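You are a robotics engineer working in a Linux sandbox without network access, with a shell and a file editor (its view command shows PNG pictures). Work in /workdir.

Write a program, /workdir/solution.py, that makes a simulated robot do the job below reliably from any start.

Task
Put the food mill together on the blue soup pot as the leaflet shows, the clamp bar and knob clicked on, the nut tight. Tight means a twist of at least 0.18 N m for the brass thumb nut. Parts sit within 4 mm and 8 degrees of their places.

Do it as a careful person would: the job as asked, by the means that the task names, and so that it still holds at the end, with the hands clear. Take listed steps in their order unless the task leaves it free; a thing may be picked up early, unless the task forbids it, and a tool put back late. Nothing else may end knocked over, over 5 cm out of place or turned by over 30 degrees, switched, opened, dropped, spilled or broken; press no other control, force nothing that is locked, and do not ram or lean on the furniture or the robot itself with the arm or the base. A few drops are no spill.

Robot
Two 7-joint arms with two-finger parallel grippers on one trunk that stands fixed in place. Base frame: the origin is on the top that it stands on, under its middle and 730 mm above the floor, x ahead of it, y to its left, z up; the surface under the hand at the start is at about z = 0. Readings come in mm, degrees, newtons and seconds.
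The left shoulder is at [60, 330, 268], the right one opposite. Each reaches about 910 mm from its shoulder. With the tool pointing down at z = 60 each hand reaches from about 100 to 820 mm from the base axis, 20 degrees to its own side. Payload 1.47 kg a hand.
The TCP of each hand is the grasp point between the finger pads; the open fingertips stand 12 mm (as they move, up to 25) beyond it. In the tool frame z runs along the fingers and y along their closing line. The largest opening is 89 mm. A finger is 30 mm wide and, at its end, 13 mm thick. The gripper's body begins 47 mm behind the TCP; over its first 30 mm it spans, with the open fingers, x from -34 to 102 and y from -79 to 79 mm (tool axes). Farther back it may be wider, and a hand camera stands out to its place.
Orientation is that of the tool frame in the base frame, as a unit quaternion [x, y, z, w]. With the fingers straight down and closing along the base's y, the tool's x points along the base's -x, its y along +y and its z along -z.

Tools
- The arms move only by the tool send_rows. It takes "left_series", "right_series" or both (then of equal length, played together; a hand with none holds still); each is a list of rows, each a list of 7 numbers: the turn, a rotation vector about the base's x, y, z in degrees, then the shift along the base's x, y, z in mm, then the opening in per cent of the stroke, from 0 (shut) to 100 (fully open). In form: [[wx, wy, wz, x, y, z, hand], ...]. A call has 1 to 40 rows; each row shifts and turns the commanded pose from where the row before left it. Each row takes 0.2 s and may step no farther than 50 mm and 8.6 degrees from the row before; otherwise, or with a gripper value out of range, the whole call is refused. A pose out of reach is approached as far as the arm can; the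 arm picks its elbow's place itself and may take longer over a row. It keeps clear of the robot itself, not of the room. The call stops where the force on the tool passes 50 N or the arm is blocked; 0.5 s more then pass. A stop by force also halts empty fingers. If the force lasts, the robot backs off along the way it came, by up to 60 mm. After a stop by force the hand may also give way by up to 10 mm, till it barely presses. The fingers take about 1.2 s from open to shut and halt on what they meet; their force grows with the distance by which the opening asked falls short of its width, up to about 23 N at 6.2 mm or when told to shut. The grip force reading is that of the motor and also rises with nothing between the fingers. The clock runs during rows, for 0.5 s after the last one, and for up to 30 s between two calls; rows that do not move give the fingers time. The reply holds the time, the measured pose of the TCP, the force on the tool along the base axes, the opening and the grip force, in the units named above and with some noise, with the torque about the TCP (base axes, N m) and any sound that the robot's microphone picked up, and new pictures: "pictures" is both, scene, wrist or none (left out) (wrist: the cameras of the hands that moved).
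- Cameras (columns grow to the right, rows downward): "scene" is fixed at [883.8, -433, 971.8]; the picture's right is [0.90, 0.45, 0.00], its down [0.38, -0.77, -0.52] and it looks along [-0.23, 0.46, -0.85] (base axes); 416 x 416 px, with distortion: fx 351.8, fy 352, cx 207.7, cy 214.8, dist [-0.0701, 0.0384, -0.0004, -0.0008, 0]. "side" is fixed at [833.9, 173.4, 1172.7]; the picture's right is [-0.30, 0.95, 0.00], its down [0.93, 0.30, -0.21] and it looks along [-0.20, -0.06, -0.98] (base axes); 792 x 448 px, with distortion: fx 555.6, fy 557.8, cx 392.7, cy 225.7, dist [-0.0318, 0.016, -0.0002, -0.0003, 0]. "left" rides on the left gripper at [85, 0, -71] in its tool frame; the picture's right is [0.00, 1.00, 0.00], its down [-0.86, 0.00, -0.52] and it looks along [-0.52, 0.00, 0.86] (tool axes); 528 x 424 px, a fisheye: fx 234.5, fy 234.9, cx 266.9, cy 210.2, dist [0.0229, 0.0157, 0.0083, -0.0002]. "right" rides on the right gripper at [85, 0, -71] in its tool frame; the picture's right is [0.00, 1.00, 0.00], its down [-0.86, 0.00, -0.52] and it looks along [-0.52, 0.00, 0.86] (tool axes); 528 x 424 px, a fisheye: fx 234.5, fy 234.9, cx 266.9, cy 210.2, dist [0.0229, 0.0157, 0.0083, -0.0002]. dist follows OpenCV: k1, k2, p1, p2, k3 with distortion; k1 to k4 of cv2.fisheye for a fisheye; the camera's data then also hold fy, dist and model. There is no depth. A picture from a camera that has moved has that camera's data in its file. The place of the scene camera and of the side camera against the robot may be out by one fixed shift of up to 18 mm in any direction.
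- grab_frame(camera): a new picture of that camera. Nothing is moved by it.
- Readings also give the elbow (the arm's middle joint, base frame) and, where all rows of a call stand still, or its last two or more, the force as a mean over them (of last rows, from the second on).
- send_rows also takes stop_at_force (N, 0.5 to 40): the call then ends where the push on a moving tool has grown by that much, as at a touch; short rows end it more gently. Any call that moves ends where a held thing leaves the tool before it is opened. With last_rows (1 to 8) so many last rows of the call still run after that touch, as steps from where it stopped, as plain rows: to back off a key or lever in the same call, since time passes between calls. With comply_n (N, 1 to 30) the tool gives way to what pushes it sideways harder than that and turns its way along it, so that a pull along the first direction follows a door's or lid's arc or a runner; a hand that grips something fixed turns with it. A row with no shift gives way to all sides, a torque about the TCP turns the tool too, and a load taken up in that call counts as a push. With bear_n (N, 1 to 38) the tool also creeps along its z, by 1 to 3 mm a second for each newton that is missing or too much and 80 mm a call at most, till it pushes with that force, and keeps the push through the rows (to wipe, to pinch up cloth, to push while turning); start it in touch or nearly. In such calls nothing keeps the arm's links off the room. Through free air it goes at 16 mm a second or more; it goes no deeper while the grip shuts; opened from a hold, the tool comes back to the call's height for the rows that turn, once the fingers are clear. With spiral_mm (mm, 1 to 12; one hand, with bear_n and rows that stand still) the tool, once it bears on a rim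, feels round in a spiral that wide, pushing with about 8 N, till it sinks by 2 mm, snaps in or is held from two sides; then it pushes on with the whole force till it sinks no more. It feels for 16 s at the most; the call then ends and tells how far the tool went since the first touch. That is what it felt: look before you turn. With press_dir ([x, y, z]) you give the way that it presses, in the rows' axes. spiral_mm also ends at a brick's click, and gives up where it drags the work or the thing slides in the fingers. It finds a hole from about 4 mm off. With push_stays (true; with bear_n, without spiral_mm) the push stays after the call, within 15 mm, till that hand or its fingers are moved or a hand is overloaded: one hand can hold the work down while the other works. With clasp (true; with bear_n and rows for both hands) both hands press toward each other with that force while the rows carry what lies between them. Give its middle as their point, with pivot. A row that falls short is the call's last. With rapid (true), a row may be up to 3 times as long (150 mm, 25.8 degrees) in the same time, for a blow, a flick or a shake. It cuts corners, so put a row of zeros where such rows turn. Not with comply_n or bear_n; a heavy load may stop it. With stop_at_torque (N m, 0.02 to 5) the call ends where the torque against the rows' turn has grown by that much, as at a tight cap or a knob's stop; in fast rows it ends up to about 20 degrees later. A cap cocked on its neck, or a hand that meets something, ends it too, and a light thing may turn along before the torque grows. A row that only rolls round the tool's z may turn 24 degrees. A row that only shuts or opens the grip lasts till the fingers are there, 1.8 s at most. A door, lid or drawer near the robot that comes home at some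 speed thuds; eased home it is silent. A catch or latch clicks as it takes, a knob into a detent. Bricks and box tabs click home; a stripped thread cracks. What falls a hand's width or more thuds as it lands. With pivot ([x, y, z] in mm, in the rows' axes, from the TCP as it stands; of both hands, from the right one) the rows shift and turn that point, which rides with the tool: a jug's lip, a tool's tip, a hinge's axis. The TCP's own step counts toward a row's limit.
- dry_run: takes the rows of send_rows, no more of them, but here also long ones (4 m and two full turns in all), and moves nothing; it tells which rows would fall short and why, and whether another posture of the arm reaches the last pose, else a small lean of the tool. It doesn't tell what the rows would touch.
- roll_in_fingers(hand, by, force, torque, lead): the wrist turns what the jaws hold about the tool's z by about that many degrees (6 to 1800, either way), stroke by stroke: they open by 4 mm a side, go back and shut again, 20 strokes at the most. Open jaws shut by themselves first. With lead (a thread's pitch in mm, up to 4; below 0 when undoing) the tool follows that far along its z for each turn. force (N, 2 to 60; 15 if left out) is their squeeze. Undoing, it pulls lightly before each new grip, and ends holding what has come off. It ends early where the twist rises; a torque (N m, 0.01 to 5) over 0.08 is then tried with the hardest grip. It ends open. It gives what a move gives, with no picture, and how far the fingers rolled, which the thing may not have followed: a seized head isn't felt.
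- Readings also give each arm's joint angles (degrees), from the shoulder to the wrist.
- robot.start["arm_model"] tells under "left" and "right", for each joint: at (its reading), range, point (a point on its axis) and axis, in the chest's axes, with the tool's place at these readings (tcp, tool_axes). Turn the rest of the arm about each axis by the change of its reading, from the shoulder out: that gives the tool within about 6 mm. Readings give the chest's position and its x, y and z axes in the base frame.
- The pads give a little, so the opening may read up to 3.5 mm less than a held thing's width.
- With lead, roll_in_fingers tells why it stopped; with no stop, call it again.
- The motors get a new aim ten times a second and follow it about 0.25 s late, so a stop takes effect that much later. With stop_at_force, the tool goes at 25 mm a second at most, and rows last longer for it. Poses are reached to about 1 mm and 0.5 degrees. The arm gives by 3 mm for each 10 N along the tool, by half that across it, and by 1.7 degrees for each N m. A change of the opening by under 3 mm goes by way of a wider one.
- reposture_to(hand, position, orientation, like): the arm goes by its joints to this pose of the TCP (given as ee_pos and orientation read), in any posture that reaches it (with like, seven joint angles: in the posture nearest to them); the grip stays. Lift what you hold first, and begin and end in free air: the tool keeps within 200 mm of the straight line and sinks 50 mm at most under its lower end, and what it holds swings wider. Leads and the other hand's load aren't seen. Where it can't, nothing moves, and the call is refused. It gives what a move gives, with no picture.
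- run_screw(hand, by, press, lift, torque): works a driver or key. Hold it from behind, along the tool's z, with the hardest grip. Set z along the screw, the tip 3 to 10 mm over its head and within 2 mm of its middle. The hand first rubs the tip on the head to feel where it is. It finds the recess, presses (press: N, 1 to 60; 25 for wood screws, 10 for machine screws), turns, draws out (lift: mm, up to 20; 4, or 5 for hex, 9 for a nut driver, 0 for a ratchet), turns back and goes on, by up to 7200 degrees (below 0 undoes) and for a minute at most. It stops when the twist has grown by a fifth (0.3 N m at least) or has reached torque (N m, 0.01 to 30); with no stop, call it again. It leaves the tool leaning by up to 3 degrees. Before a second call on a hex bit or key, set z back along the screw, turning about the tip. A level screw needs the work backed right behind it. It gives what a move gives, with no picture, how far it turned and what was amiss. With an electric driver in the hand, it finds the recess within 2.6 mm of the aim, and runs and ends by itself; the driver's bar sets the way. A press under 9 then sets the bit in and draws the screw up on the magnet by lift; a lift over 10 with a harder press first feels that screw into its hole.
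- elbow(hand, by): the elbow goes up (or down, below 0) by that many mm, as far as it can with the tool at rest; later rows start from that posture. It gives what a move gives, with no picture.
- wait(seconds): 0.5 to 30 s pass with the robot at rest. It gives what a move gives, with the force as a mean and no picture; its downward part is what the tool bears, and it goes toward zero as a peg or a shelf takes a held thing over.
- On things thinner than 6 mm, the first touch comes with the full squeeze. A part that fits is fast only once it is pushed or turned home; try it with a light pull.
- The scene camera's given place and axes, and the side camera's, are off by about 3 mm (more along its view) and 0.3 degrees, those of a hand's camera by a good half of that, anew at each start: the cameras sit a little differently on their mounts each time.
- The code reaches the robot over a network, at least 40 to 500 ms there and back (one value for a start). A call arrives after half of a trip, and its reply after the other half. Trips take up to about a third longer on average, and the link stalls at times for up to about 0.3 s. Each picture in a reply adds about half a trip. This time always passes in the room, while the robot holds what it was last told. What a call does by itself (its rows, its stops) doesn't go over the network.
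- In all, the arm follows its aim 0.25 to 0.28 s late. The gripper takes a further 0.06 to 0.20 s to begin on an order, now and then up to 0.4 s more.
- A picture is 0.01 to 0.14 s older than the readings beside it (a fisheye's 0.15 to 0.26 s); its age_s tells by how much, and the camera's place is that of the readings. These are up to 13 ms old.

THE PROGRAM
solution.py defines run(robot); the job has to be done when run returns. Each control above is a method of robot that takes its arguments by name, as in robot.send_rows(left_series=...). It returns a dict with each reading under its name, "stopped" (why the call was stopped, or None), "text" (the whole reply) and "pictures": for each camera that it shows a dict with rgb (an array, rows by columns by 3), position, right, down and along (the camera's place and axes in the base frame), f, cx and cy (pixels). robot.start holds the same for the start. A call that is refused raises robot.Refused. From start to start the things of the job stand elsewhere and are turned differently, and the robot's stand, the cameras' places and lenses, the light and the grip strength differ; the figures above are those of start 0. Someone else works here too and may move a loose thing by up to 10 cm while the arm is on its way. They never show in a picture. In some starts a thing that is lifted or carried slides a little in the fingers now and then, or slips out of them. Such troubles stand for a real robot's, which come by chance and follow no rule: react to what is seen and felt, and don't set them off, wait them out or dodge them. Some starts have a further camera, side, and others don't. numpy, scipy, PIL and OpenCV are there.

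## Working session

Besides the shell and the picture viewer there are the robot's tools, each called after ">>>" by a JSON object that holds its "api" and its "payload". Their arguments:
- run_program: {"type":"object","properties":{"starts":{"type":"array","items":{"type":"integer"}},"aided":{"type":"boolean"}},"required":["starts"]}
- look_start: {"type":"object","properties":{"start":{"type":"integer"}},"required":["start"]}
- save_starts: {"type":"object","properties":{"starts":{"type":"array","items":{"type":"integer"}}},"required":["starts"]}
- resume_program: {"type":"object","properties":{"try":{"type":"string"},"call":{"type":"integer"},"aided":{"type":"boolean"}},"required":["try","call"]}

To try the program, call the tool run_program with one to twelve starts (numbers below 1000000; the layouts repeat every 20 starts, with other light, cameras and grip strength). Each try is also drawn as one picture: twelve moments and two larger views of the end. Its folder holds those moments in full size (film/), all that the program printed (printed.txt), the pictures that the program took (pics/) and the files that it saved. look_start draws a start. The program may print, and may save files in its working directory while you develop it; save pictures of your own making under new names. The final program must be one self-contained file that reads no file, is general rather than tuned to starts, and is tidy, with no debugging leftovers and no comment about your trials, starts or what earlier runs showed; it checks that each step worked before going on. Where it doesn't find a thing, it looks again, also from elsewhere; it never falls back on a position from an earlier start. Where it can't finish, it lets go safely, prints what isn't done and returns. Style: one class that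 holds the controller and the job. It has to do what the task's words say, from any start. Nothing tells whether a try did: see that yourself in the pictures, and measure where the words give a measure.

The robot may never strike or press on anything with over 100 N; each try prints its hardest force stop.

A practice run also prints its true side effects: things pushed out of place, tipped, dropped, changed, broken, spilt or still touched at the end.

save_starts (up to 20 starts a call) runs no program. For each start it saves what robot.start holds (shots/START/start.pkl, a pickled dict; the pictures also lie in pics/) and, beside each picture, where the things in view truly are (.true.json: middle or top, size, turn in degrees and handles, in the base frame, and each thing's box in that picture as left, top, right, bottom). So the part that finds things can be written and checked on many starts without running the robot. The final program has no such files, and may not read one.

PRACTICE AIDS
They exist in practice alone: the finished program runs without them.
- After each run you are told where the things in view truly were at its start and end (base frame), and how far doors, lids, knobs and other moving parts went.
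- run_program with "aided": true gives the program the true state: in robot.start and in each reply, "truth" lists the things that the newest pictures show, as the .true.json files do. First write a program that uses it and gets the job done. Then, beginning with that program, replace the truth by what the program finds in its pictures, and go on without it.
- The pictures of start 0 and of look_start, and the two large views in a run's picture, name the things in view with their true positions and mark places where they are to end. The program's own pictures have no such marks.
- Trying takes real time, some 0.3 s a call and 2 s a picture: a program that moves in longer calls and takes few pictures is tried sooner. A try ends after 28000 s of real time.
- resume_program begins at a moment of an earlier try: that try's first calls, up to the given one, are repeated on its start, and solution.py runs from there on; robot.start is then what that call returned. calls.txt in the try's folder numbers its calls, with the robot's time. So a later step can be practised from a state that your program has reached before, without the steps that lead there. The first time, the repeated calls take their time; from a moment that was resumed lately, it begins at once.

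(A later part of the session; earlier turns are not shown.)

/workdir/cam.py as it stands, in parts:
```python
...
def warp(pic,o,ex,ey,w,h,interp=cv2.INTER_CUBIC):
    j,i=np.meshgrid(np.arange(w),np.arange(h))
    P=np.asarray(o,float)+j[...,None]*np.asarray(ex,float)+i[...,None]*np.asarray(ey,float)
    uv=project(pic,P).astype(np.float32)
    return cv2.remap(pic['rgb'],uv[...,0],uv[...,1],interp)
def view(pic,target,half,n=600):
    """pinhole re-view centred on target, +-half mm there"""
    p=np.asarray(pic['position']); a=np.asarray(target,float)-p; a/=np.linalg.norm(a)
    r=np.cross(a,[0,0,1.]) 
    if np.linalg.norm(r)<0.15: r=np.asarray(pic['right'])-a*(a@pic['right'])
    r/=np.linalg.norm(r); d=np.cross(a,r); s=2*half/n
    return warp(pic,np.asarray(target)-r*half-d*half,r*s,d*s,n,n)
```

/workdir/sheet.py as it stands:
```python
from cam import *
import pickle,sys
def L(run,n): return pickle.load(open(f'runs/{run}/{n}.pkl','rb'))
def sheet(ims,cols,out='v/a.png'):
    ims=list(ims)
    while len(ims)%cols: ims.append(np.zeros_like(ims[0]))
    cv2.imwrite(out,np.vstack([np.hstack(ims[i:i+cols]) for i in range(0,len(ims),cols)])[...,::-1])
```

View /workdir/v/a.png

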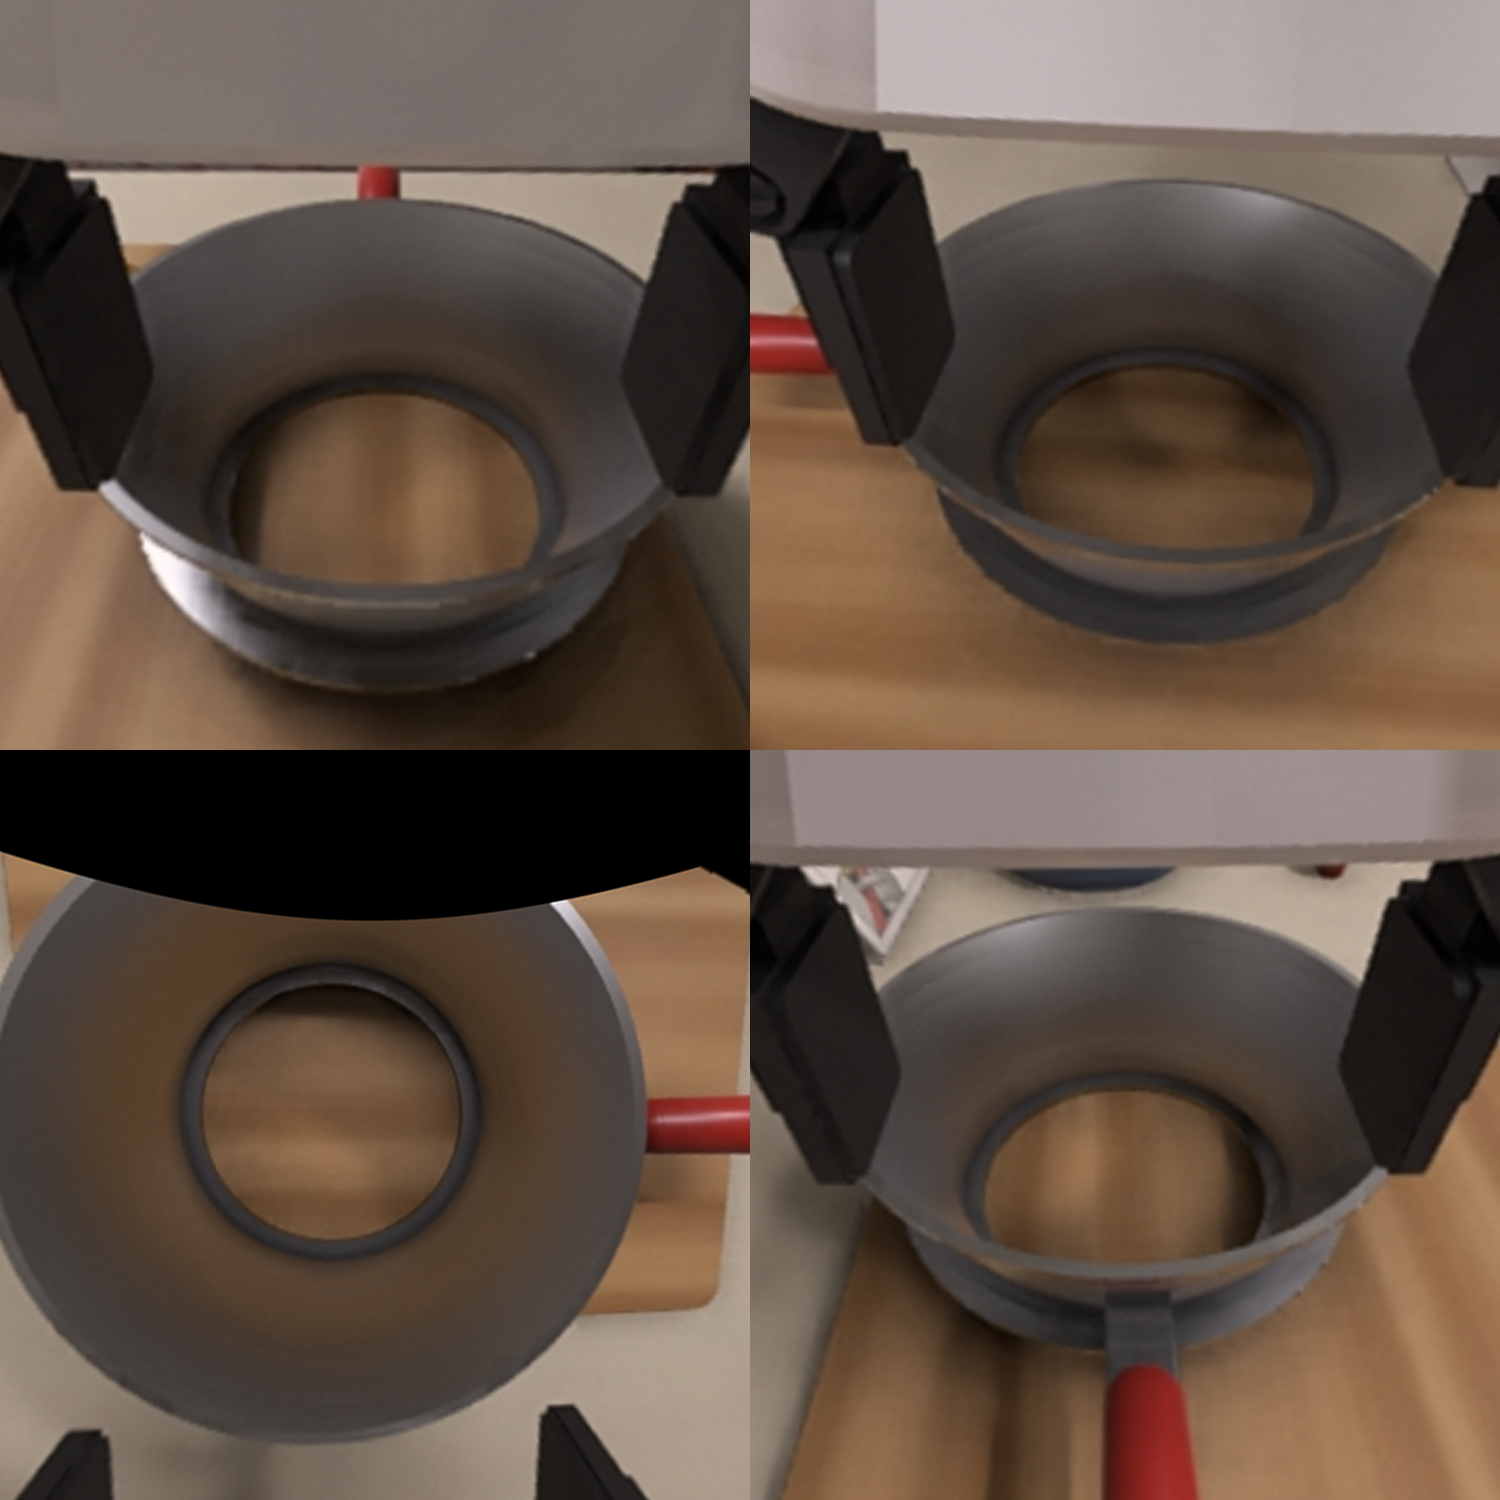

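View /workdir/v/b.png

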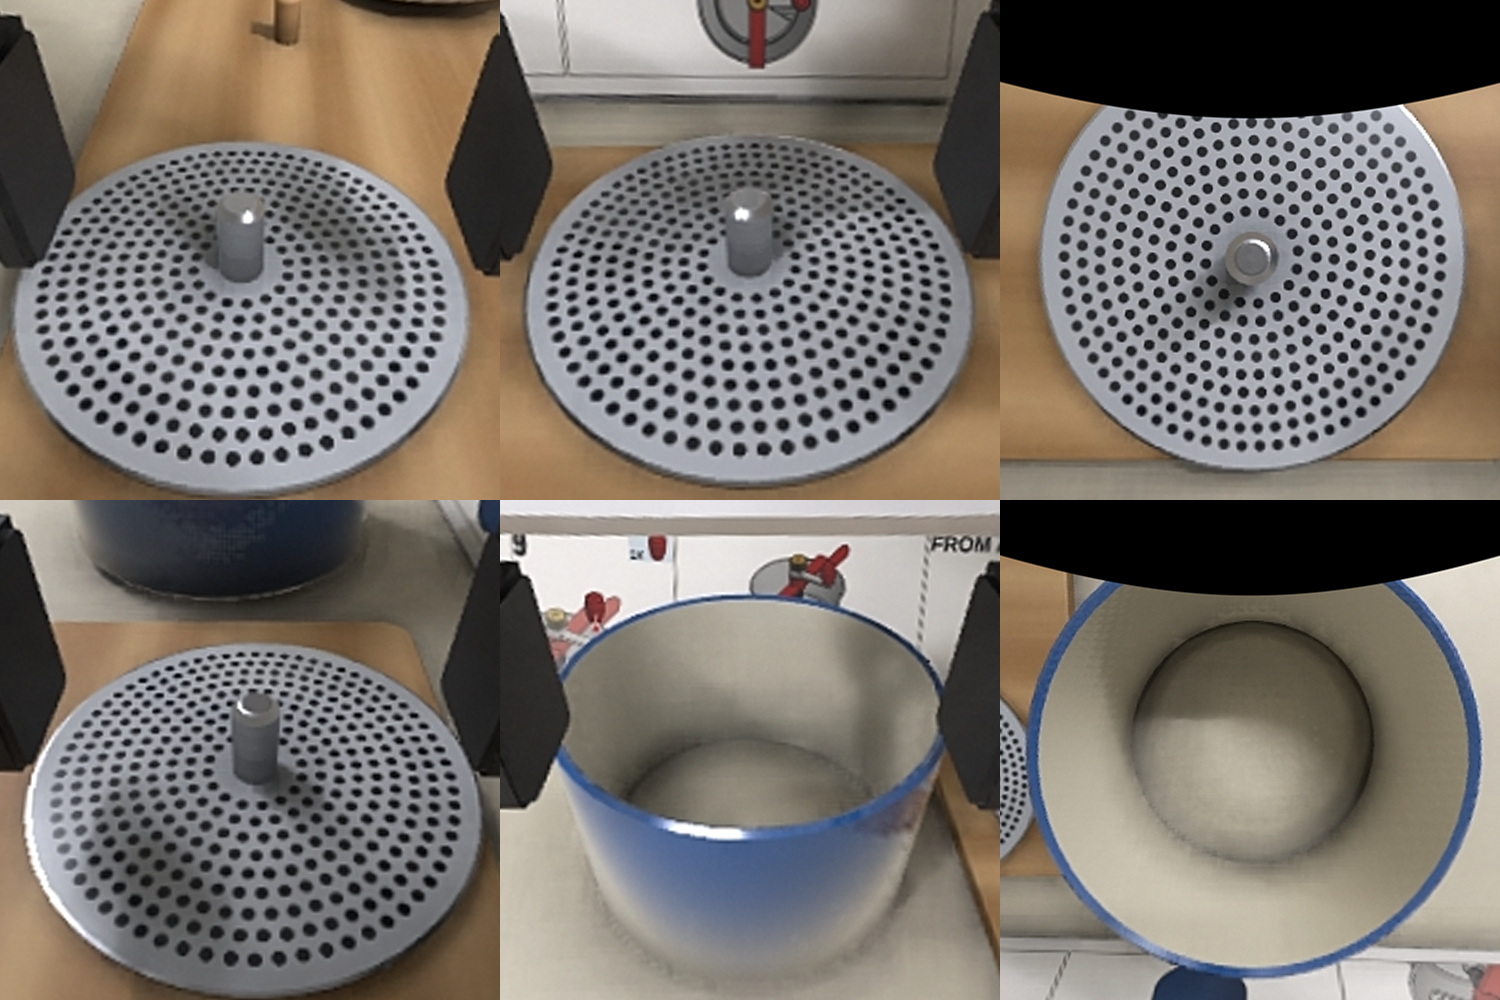

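View /workdir/v/c.png

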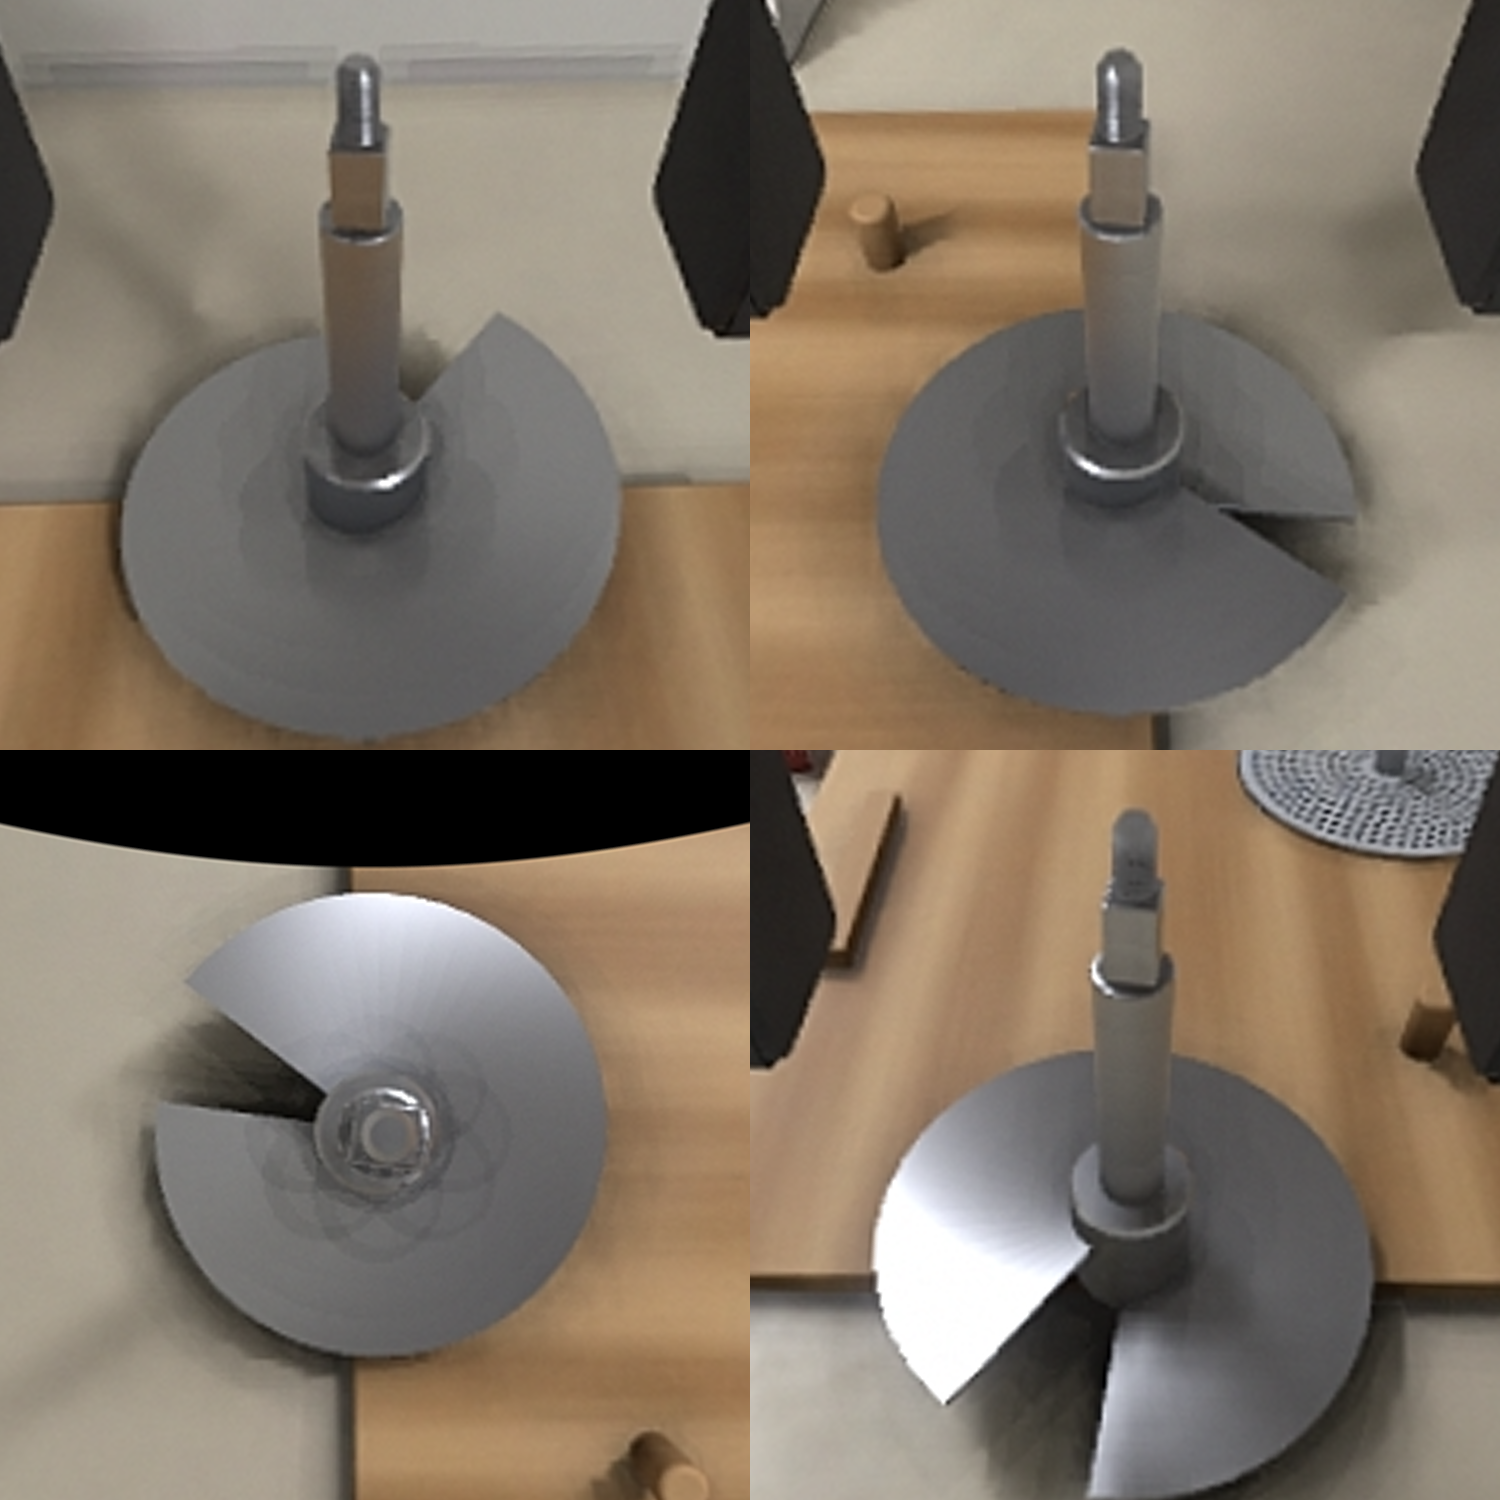

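```bash
cd /workdir; python3 -c "
from sheet import *
r='004_start8'
sheet([view(L(r,f'arm{i}'),[688,383,12],50,500) for i in range(4)]+[view(L(r,f'spring{i}'),[695,-179,15],25,500) for i in (1,2)],3)
sheet([view(L(r,f'bar{i}'),[700,167,15],100,750) for i in range(4)],2,'v/b.png')
"
```

```text
(no output)
```

View /workdir/v/a.png

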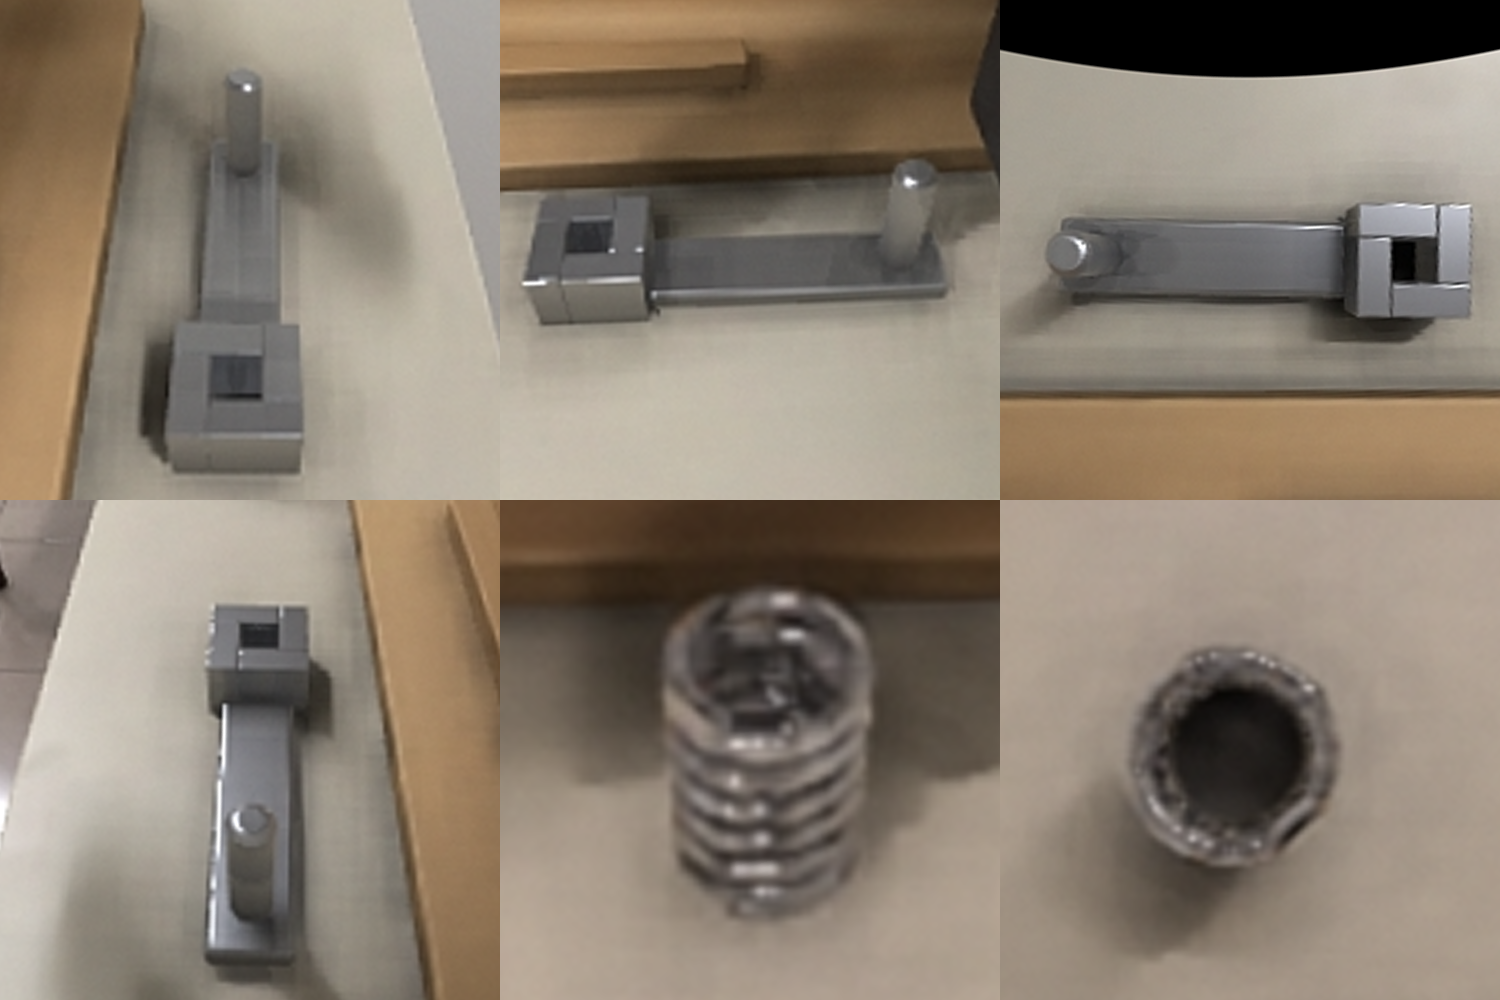

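View /workdir/v/b.png

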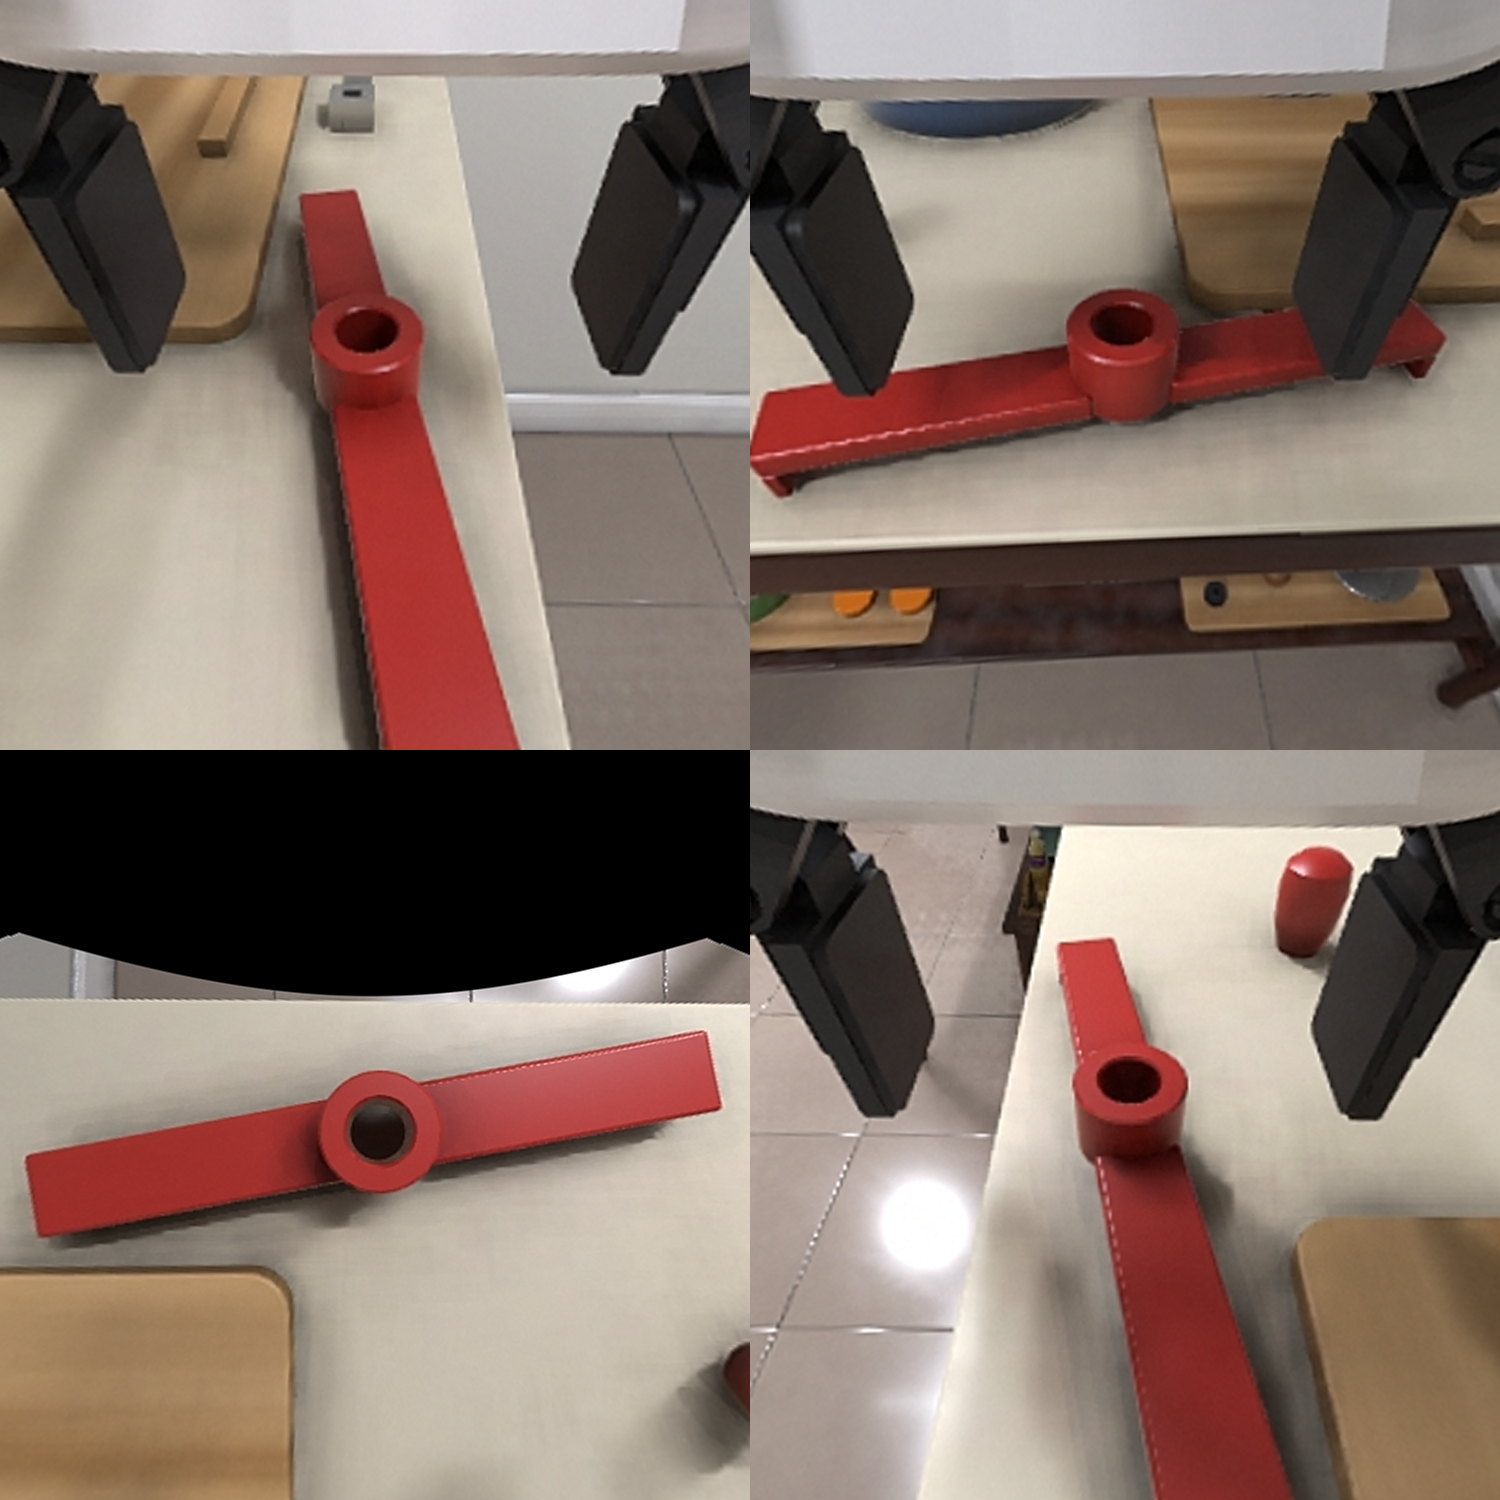

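```bash
cd /workdir; python3 -c "
import pickle,numpy as np,cv2
from scipy.spatial.transform import Rotation as Rot
np.set_printoptions(precision=2,suppress=True)
ims=[]
for s in range(12):
    d=pickle.load(open(f'shots/{s}/start.pkl','rb'))
    for h in ('left','right'):
        p=d['pictures'][h]; R=Rot.from_quat(d[h+'_orientation'])
        M=R.inv().apply([p['right'],p['down'],p['along']])
        print(s,h,R.inv().apply(p['position']-d[h+'_ee_pos']),M[2],M[0],p['f'],p['fy'],p['cx'],p['cy'],p['dist'],p['rgb'].shape,d[h+'_finger_gap'],d[h+'_orientation'])
    ims.append(d['pictures']['left']['rgb'])
from sheet import *
sheet(ims[:6],3)
"; pip list 2>/dev/null | head -50; which gcc cc g++
```

```text
0 left [ 85.3  -1.7 -70.1] [-0.52  0.    0.86] [ 0.  1. -0.] 234.5 234.9 266.9 210.2 [ 0.02  0.02  0.01 -0.  ] (424, 528, 3) 89.0 [0.0, 1.0, 0.0, 0.0]
0 right [ 85.9  -0.1 -70.4] [-0.52  0.    0.86] [ 0.  1. -0.] 234.5 234.9 266.9 210.2 [ 0.02  0.02  0.01 -0.  ] (424, 528, 3) 88.8 [0.0, 1.0, 0.0, 0.0]
1 left [ 85.7   1.  -70.3] [-0.52 -0.    0.86] [-0.  1.  0.] 234.5 234.9 266.9 210.2 [ 0.02  0.02  0.01 -0.  ] (424, 528, 3) 88.9 [0.0, 1.0, 0.0, 0.0]
1 right [ 84.9   0.2 -70.3] [-0.52 -0.    0.86] [0. 1. 0.] 234.5 234.9 266.9 210.2 [ 0.02  0.02  0.01 -0.  ] (424, 528, 3) 89.0 [0.0, 1.0, 0.0, 0.0]
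2 left [ 83.8  -0.1 -70.6] [-0.52  0.    0.86] [ 0.  1. -0.] 234.5 234.9 266.9 210.2 [ 0.02  0.02  0.01 -0.  ] (424, 528, 3) 88.9 [0.0, 1.0, 0.0, 0.0]
2 right [ 85.   -0.7 -70.3] [-0.52  0.    0.86] [ 0.  1. -0.] 234.5 234.9 266.9 210.2 [ 0.02  0.02  0.01 -0.  ] (424, 528, 3) 88.9 [0.0, 1.0, 0.0, 0.0]
3 left [ 84.7  -1.4 -69.9] [-0.52  0.    0.86] [ 0.  1. -0.] 234.5 234.9 266.9 210.2 [ 0.02  0.02  0.01 -0.  ] (424, 528, 3) 88.9 [0.0, 1.0, 0.0, 0.0]
3 right [ 85.8  -0.2 -70.5] [-0.52  0.    0.86] [ 0.  1. -0.] 234.5 234.9 266.9 210.2 [ 0.02  0.02  0.01 -0.  ] (424, 528, 3) 88.7 [0.0, 1.0, 0.0, 0.0]
4 left [ 86.6   0.  -70.2] [-0.52 -0.    0.86] [-0.  1.  0.] 234.5 234.9 266.9 210.2 [ 0.02  0.02  0.01 -0.  ] (424, 528, 3) 88.7 [0.0, 1.0, 0.0, 0.0]
4 right [ 85.1   0.8 -70.1] [-0.52 -0.    0.86] [0. 1. 0.] 234.5 234.9 266.9 210.2 [ 0.02  0.02  0.01 -0.  ] (424, 528, 3) 89.0 [0.0, 1.0, 0.0, 0.0]
5 left [ 86.     1.47 -70.1 ] [-0.52 -0.    0.86] [-0.  1. -0.] 234.5 234.9 266.9 210.2 [ 0.02  0.02  0.01 -0.  ] (424, 528, 3) 88.9 [-0.001, 1.0, 0.0, 0.0]
5 right [ 84.5    0.47 -70.2 ] [-0.52 -0.    0.86] [-0.  1. -0.] 234.5 234.9 266.9 210.2 [ 0.02  0.02  0.01 -0.  ] (424, 528, 3) 88.9 [-0.001, 1.0, 0.0, 0.0]
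6 left [ 83.9   1.1 -70.4] [-0.52  0.    0.86] [-0.  1. -0.] 234.5 234.9 266.9 210.2 [ 0.02  0.02  0.01 -0.  ] (424, 528, 3) 88.7 [0.0, 1.0, 0.0, 0.0]
6 right [ 84.4  -0.3 -70.1] [-0.52  0.    0.86] [-0.  1. -0.] 234.5 234.9 266.9 210.2 [ 0.02  0.02  0.01 -0.  ] (424, 528, 3) 88.8 [0.0, 1.0, 0.0, 0.0]
7 left [ 85.5  -1.8 -70.1] [-0.52  0.    0.85] [ 0.  1. -0.] 234.5 234.9 266.9 210.2 [ 0.02  0.02  0.01 -0.  ] (424, 528, 3) 88.7 [0.0, 1.0, 0.0, 0.0]
7 right [ 85.9  -0.2 -70.3] [-0.52  0.    0.86] [-0.  1. -0.] 234.5 234.9 266.9 210.2 [ 0.02  0.02  0.01 -0.  ] (424, 528, 3) 88.8 [0.0, 1.0, 0.0, 0.0]
8 left [ 86.9   -0.33 -69.9 ] [-0.52  0.    0.86] [ 0.  1. -0.] 234.5 234.9 266.9 210.2 [ 0.02  0.02  0.01 -0.  ] (424, 528, 3) 88.5 [-0.001, 1.0, 0.0, 0.0]
8 right [ 85.4   0.6 -70.2] [-0.52  0.    0.86] [ 0.  1. -0.] 234.5 234.9 266.9 210.2 [ 0.02  0.02  0.01 -0.  ] (424, 528, 3) 88.6 [0.0, 1.0, 0.0, 0.0]
9 left [ 85.    -0.83 -70.7 ] [-0.52  0.    0.86] [-0.  1. -0.] 234.5 234.9 266.9 210.2 [ 0.02  0.02  0.01 -0.  ] (424, 528, 3) 88.8 [-0.001, 1.0, 0.0, 0.0]
9 right [ 85.9  -0.1 -70.4] [-0.52  0.    0.86] [ 0.  1. -0.] 234.5 234.9 266.9 210.2 [ 0.02  0.02  0.01 -0.  ] (424, 528, 3) 88.8 [0.0, 1.0, 0.0, 0.0]
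10 left [ 84.9   1.2 -69.9] [-0.52  0.    0.86] [ 0.  1. -0.] 234.5 234.9 266.9 210.2 [ 0.02  0.02  0.01 -0.  ] (424, 528, 3) 88.8 [0.0, 1.0, 0.0, 0.0]
10 right [ 84.3  -0.3 -70.2] [-0.52  0.    0.86] [ 0.  1. -0.] 234.5 234.9 266.9 210.2 [ 0.02  0.02  0.01 -0.  ] (424, 528, 3) 88.9 [0.0, 1.0, 0.0, 0.0]
11 left [ 84.5   1.5 -70.4] [-0.52  0.    0.86] [-0.  1. -0.] 234.5 234.9 266.9 210.2 [ 0.02  0.02  0.01 -0.  ] (424, 528, 3) 88.5 [0.0, 1.0, 0.0, 0.0]
11 right [ 84.5  -0.4 -70.2] [-0.52  0.    0.86] [-0.  1. -0.] 234.5 234.9 266.9 210.2 [ 0.02  0.02  0.01 -0.  ] (424, 528, 3) 88.9 [0.0, 1.0, 0.0, 0.0]which: no gcc in (/usr/local/sbin:/usr/local/bin:/usr/sbin:/usr/bin:/sbin:/bin)
which: no cc in (/usr/local/sbin:/usr/local/bin:/usr/sbin:/usr/bin:/sbin:/bin)
which: no g++ in (/usr/local/sbin:/usr/local/bin:/usr/sbin:/usr/bin:/sbin:/bin)
```

View /workdir/v/a.png

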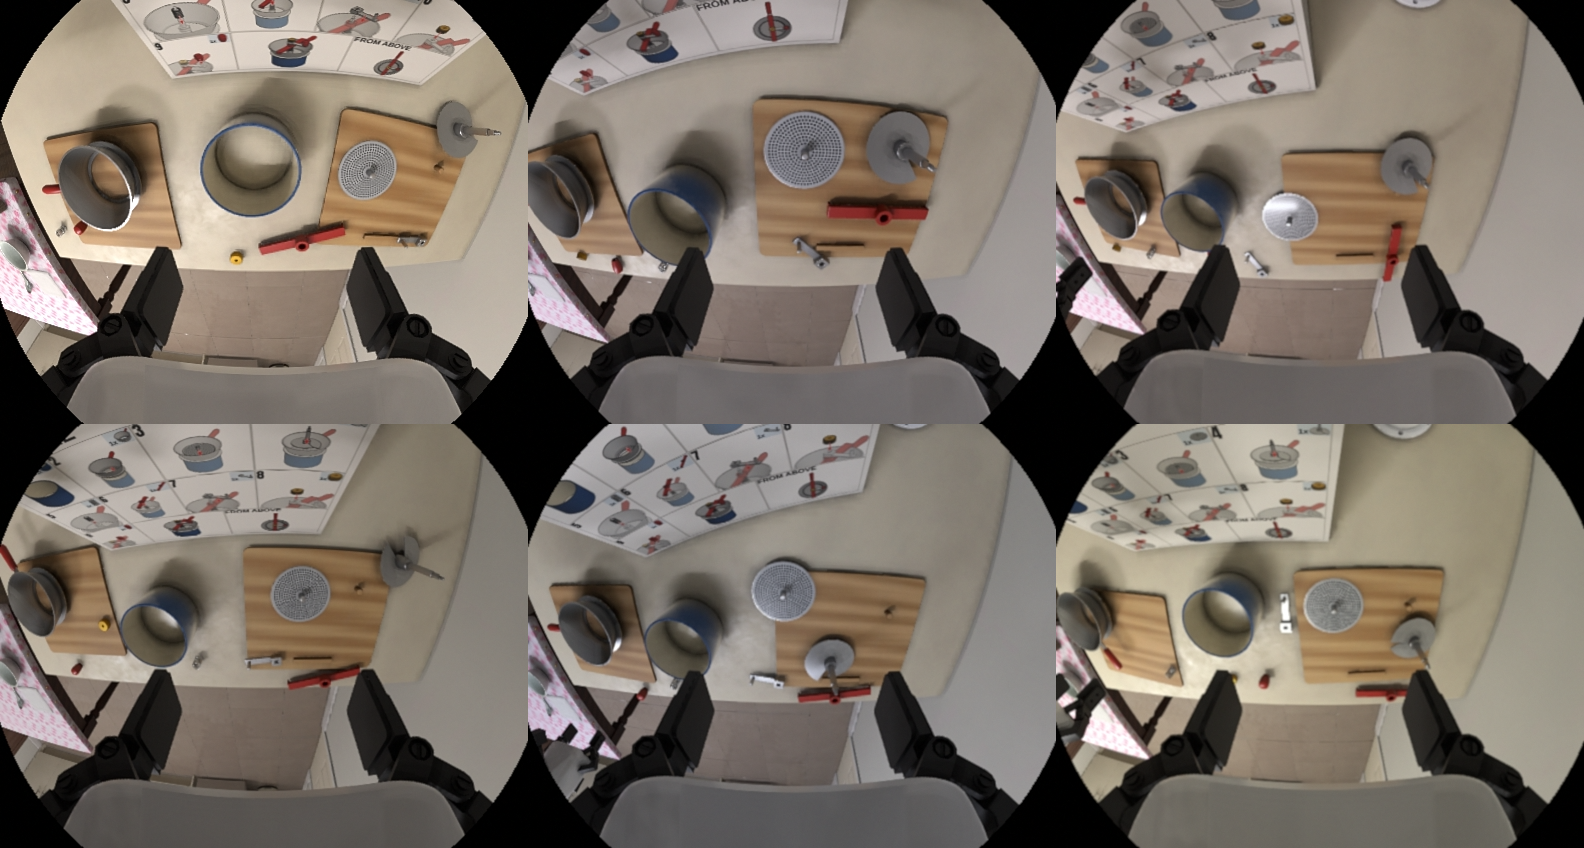

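```bash
cd /workdir; python3 -c "
import pickle,numpy as np,cv2
from cam import *
from scipy.spatial.transform import Rotation as Rot
np.set_printoptions(precision=2,suppress=True)
out=[]
for s in range(20):
    d=pickle.load(open(f'shots/{s}/start.pkl','rb'))
    for h in ('left','right'):
        p=d['pictures'][h]; R=Rot.from_quat(d[h+'_orientation'])
        off=R.inv().apply(p['position']-d[h+'_ee_pos']); M=R.inv().apply([p['right'],p['down'],p['along']])
        g=cv2.cvtColor(p['rgb'],cv2.COLOR_RGB2GRAY).astype(float)
        pr=g[290:300].mean(0); dg=np.gradient(pr)
        def sub(a,lo):
            i=np.argmax(a); w=np.clip(a[i-2:i+3],0,None); return lo+i-2+(w*np.arange(5)).sum()/w.sum()
        l=sub(dg[160:200],160); r=sub(-dg[335:375],335)
        pr=g[335:375,250:280].mean(1); 
        t=sub(np.abs(np.gradient(pr))[2:-4].copy(),337) if 0 else 0
        out.append([*off,M[2][1]*57.3,M[2][0]*57.3,(l+r)/2,r-l,d[h+'_finger_gap']])
o=np.array(out); print(o[:14]); print(np.corrcoef(o.T)); print(o.std(0),o.mean(0))
"
```

```text
[[ 85.3   -1.7  -70.1    0.17 -29.68 264.23 166.47  89.  ]
 [ 85.9   -0.1  -70.4    0.17 -29.7  264.34 165.83  88.8 ]
 [ 85.7    1.   -70.3   -0.02 -29.57 266.03 164.74  88.9 ]
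 [ 84.9    0.2  -70.3   -0.01 -29.57 267.56 163.69  89.  ]
 [ 83.8   -0.1  -70.6    0.06 -29.62 263.93 165.73  88.9 ]
 [ 85.    -0.7  -70.3    0.03 -29.63 269.94 166.53  88.9 ]
 [ 84.7   -1.4  -69.9    0.05 -29.58 263.67 168.82  88.9 ]
 [ 85.8   -0.2  -70.5    0.05 -29.6  266.37 163.3   88.7 ]
 [ 86.6    0.   -70.2   -0.02 -29.56 265.6  163.34  88.7 ]
 [ 85.1    0.8  -70.1   -0.01 -29.58 267.14 164.55  89.  ]
 [ 86.     1.47 -70.1   -0.02 -29.52 265.75 163.93  88.9 ]
 [ 84.5    0.47 -70.2   -0.04 -29.52 269.25 164.39  88.9 ]
 [ 83.9    1.1  -70.4    0.02 -29.65 266.75 166.06  88.7 ]
 [ 84.4   -0.3  -70.1    0.02 -29.65 267.94 165.63  88.8 ]]
[[ 1.   -0.    0.16  0.13 -0.07 -0.02 -0.23 -0.2 ]
 [-0.    1.   -0.06 -0.43  0.31 -0.05 -0.18  0.07]
 [ 0.16 -0.06  1.    0.15  0.01 -0.39  0.24  0.06]
 [ 0.13 -0.43  0.15  1.   -0.48 -0.23  0.16 -0.06]
 [-0.07  0.31  0.01 -0.48  1.    0.27 -0.02  0.35]
 [-0.02 -0.05 -0.39 -0.23  0.27  1.   -0.32 -0.12]
 [-0.23 -0.18  0.24  0.16 -0.02 -0.32  1.    0.22]
 [-0.2   0.07  0.06 -0.06  0.35 -0.12  0.22  1.  ]]
[0.79 0.92 0.19 0.06 0.04 2.05 2.98 0.14] [ 85.17  -0.11 -70.26   0.04 -29.62 266.84 164.72  88.8 ]
```

```bash
cd /workdir; python3 -c "
from sheet import *
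import re
from scipy.spatial.transform import Rotation as Rot
np.set_printoptions(precision=2,suppress=True)
d=pickle.load(open('shots/8/start.pkl','rb')); p=d['pictures']['left']
R0=Rot.from_quat([0,1,0,0]); M0=R0.inv().apply([p['right'],p['down'],p['along']])
for l in open('runs/004_start8/printed.txt'):
    m=re.match(r'.* (\w+) (\d) (\[.*?\])',l)
    p=L('004_start8',m[1]+m[2]); e=np.array(eval(m[3]))
    M=np.array([p['right'],p['down'],p['along']]); R=M.T@M0
    print(m[1],m[2],R.T@(p['position']-e),Rot.from_matrix(R@R0.inv().as_matrix()).as_euler('xyz',degrees=True),p['age_s'])
"
```

```text
disc 0 [ 85.72   1.61 -70.2 ] [-0.14  0.   89.78] 0.246
disc 1 [ 83.4    0.12 -70.32] [  0.19  -0.01 179.72] 0.249
disc 2 [ 83.53  -0.03 -70.26] [   0.16    0.1  -179.74] 0.239
disc 3 [ 84.89  -1.67 -69.99] [  0.12   0.08 -90.35] 0.235
paddle 0 [ 85.72   1.7  -70.21] [-0.05 -0.07 89.9 ] 0.243
paddle 1 [ 83.29   0.4  -70.18] [ -0.19  -0.26 179.75] 0.245
paddle 2 [ 83.53   0.2  -69.93] [  0.14   0.18 179.95] 0.234
paddle 3 [ 84.85  -1.81 -70.02] [  0.35   0.13 -90.3 ] 0.248
arm 0 [ 85.45   1.61 -70.01] [-0.06  0.27 89.66] 0.224
arm 1 [ 83.28   0.36 -70.15] [  0.01  -0.1  179.76] 0.221
arm 2 [ 83.33  -0.   -69.87] [  -0.26    0.1  -179.85] 0.227
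arm 3 [ 84.76  -1.99 -70.05] [  0.13  -0.03 -90.3 ] 0.233
bar 0 [ 85.49   1.47 -69.92] [-0.17 -0.01 90.12] 0.249
bar 1 [ 83.4    0.04 -69.98] [  -0.05    0.16 -179.93] 0.228
bar 2 [ 83.23   0.31 -70.  ] [  -0.08   -0.06 -179.92] 0.224
bar 3 [ 84.9   -1.85 -70.05] [  0.27   0.24 -89.99] 0.23
nut 0 [ 83.38  -0.14 -70.09] [  -0.01    0.08 -166.34] 0.244
nut 1 [ 83.09  -0.05 -69.91] [   0.07    0.14 -166.84] 0.244
nut 2 [ 83.38  -0.25 -69.76] [   0.28    0.37 -167.73] 0.23
nut 3 [ 83.46  -0.29 -70.31] [   0.32    0.34 -166.25] 0.23
pot 0 [ 85.82   1.51 -70.38] [ 0.01  0.09 89.93] 0.231
pot 1 [ 83.41   0.23 -70.24] [  -0.25    0.25 -179.7 ] 0.243
pot 2 [ 83.22   0.06 -69.86] [   0.      0.1  -179.96] 0.244
pot 3 [ 84.81  -2.2  -70.16] [  0.19   0.17 -90.23] 0.233
hopper 0 [ 85.75  -0.53 -70.13] [  0.11   0.12 -90.31] 0.207
hopper 1 [ 84.98  -1.   -70.23] [   0.13   -0.02 -179.98] 0.212
hopper 2 [ 84.58  -0.86 -70.38] [  0.07  -0.18 179.76] 0.209
hopper 3 [ 84.19   0.38 -70.52] [-0.05 -0.01 89.68] 0.231
knob 0 [ 85.93  -0.35 -70.39] [  0.01   0.01 -90.31] 0.22
knob 1 [ 84.78  -0.91 -70.23] [  0.38   0.06 179.82] 0.208
knob 2 [ 85.22  -0.98 -70.48] [ -0.24   0.02 179.74] 0.223
knob 3 [ 84.26   0.29 -70.06] [-0.06 -0.04 90.38] 0.213
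spring 0 [ 85.79  -0.54 -70.03] [ -0.04  -0.02 -89.86] 0.208
spring 1 [ 84.84  -0.82 -70.18] [   0.03    0.02 -179.98] 0.234
spring 2 [ 85.15  -0.99 -70.35] [ -0.19   0.04 179.56] 0.23
spring 3 [ 84.3    0.42 -70.1 ] [-0.1   0.07 89.9 ] 0.22
```

```bash
cd /workdir; cat >> sheet.py <<'EOF'
def grid(pic,o,ex,ey,xr,yr,s=8,step=10):
    ex=np.asarray(ex,float);ey=np.asarray(ey,float)
    im=warp(pic,np.asarray(o)+ex*xr[0]+ey*yr[1],ex/s,-ey/s,int((xr[1]-xr[0])*s),int((yr[1]-yr[0])*s)).copy()
    ov=im.copy()
    for x in range(int(np.ceil(xr[0]/step))*step,int(xr[1])+1,step):
        u=int(round((x-xr[0])*s)); cv2.line(ov,(u,0),(u,im.shape[0]),(0,255,255),1); cv2.putText(im,str(x),(u+2,12),0,0.4,(0,255,0),1);cv2.putText(ov,str(x),(u+2,12),0,0.4,(0,255,0),1)
    for y in range(int(np.ceil(yr[0]/step))*step,int(yr[1])+1,step):
        v=int(round((yr[1]-y)*s)); cv2.line(ov,(0,v),(im.shape[1],v),(0,255,255),1); cv2.putText(im,str(y),(2,v-2),0,0.4,(0,255,0),1);cv2.putText(ov,str(y),(2,v-2),0,0.4,(0,255,0),1)
    return cv2.addWeighted(im,0.7,ov,0.3,0)
def side(pic,c,xr,yr,s=8,step=10):
    d=np.asarray(c,float)-pic['position']; d[2]=0; d/=np.linalg.norm(d)
    return grid(pic,c,np.cross(d,[0,0,1]),[0,0,1],xr,yr,s,step)
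EOF
python3 -c "
from sheet import *
r='004_start8'
a=[side(L(r,f'paddle{i}'),[536,484,9],(-20,20),(0,120),8) for i in (0,1,3)]
b=np.vstack([side(L(r,'disc1'),[439,267,9],(-20,20),(-5,35),8),side(L(r,'bar1'),[700,167,0],(-20,20),(5,45),8),side(L(r,'spring1'),[695,-179,0],(-20,20),(0,40),8)])
sheet(a+[b],4)
print([L(r,f'paddle{i}')['position'] for i in range(4)],L(r,'disc1')['position'],L(r,'bar1')['position'])
"
```

```text
[array([533.5, 385.4, 179.9]), array([628.6, 483.4, 180.3]), array([534.9, 485.8, 204.3]), array([534.1, 578.7, 181.4])] [532.7 265.9 122.3] [795.8 163.1 119.1]
```

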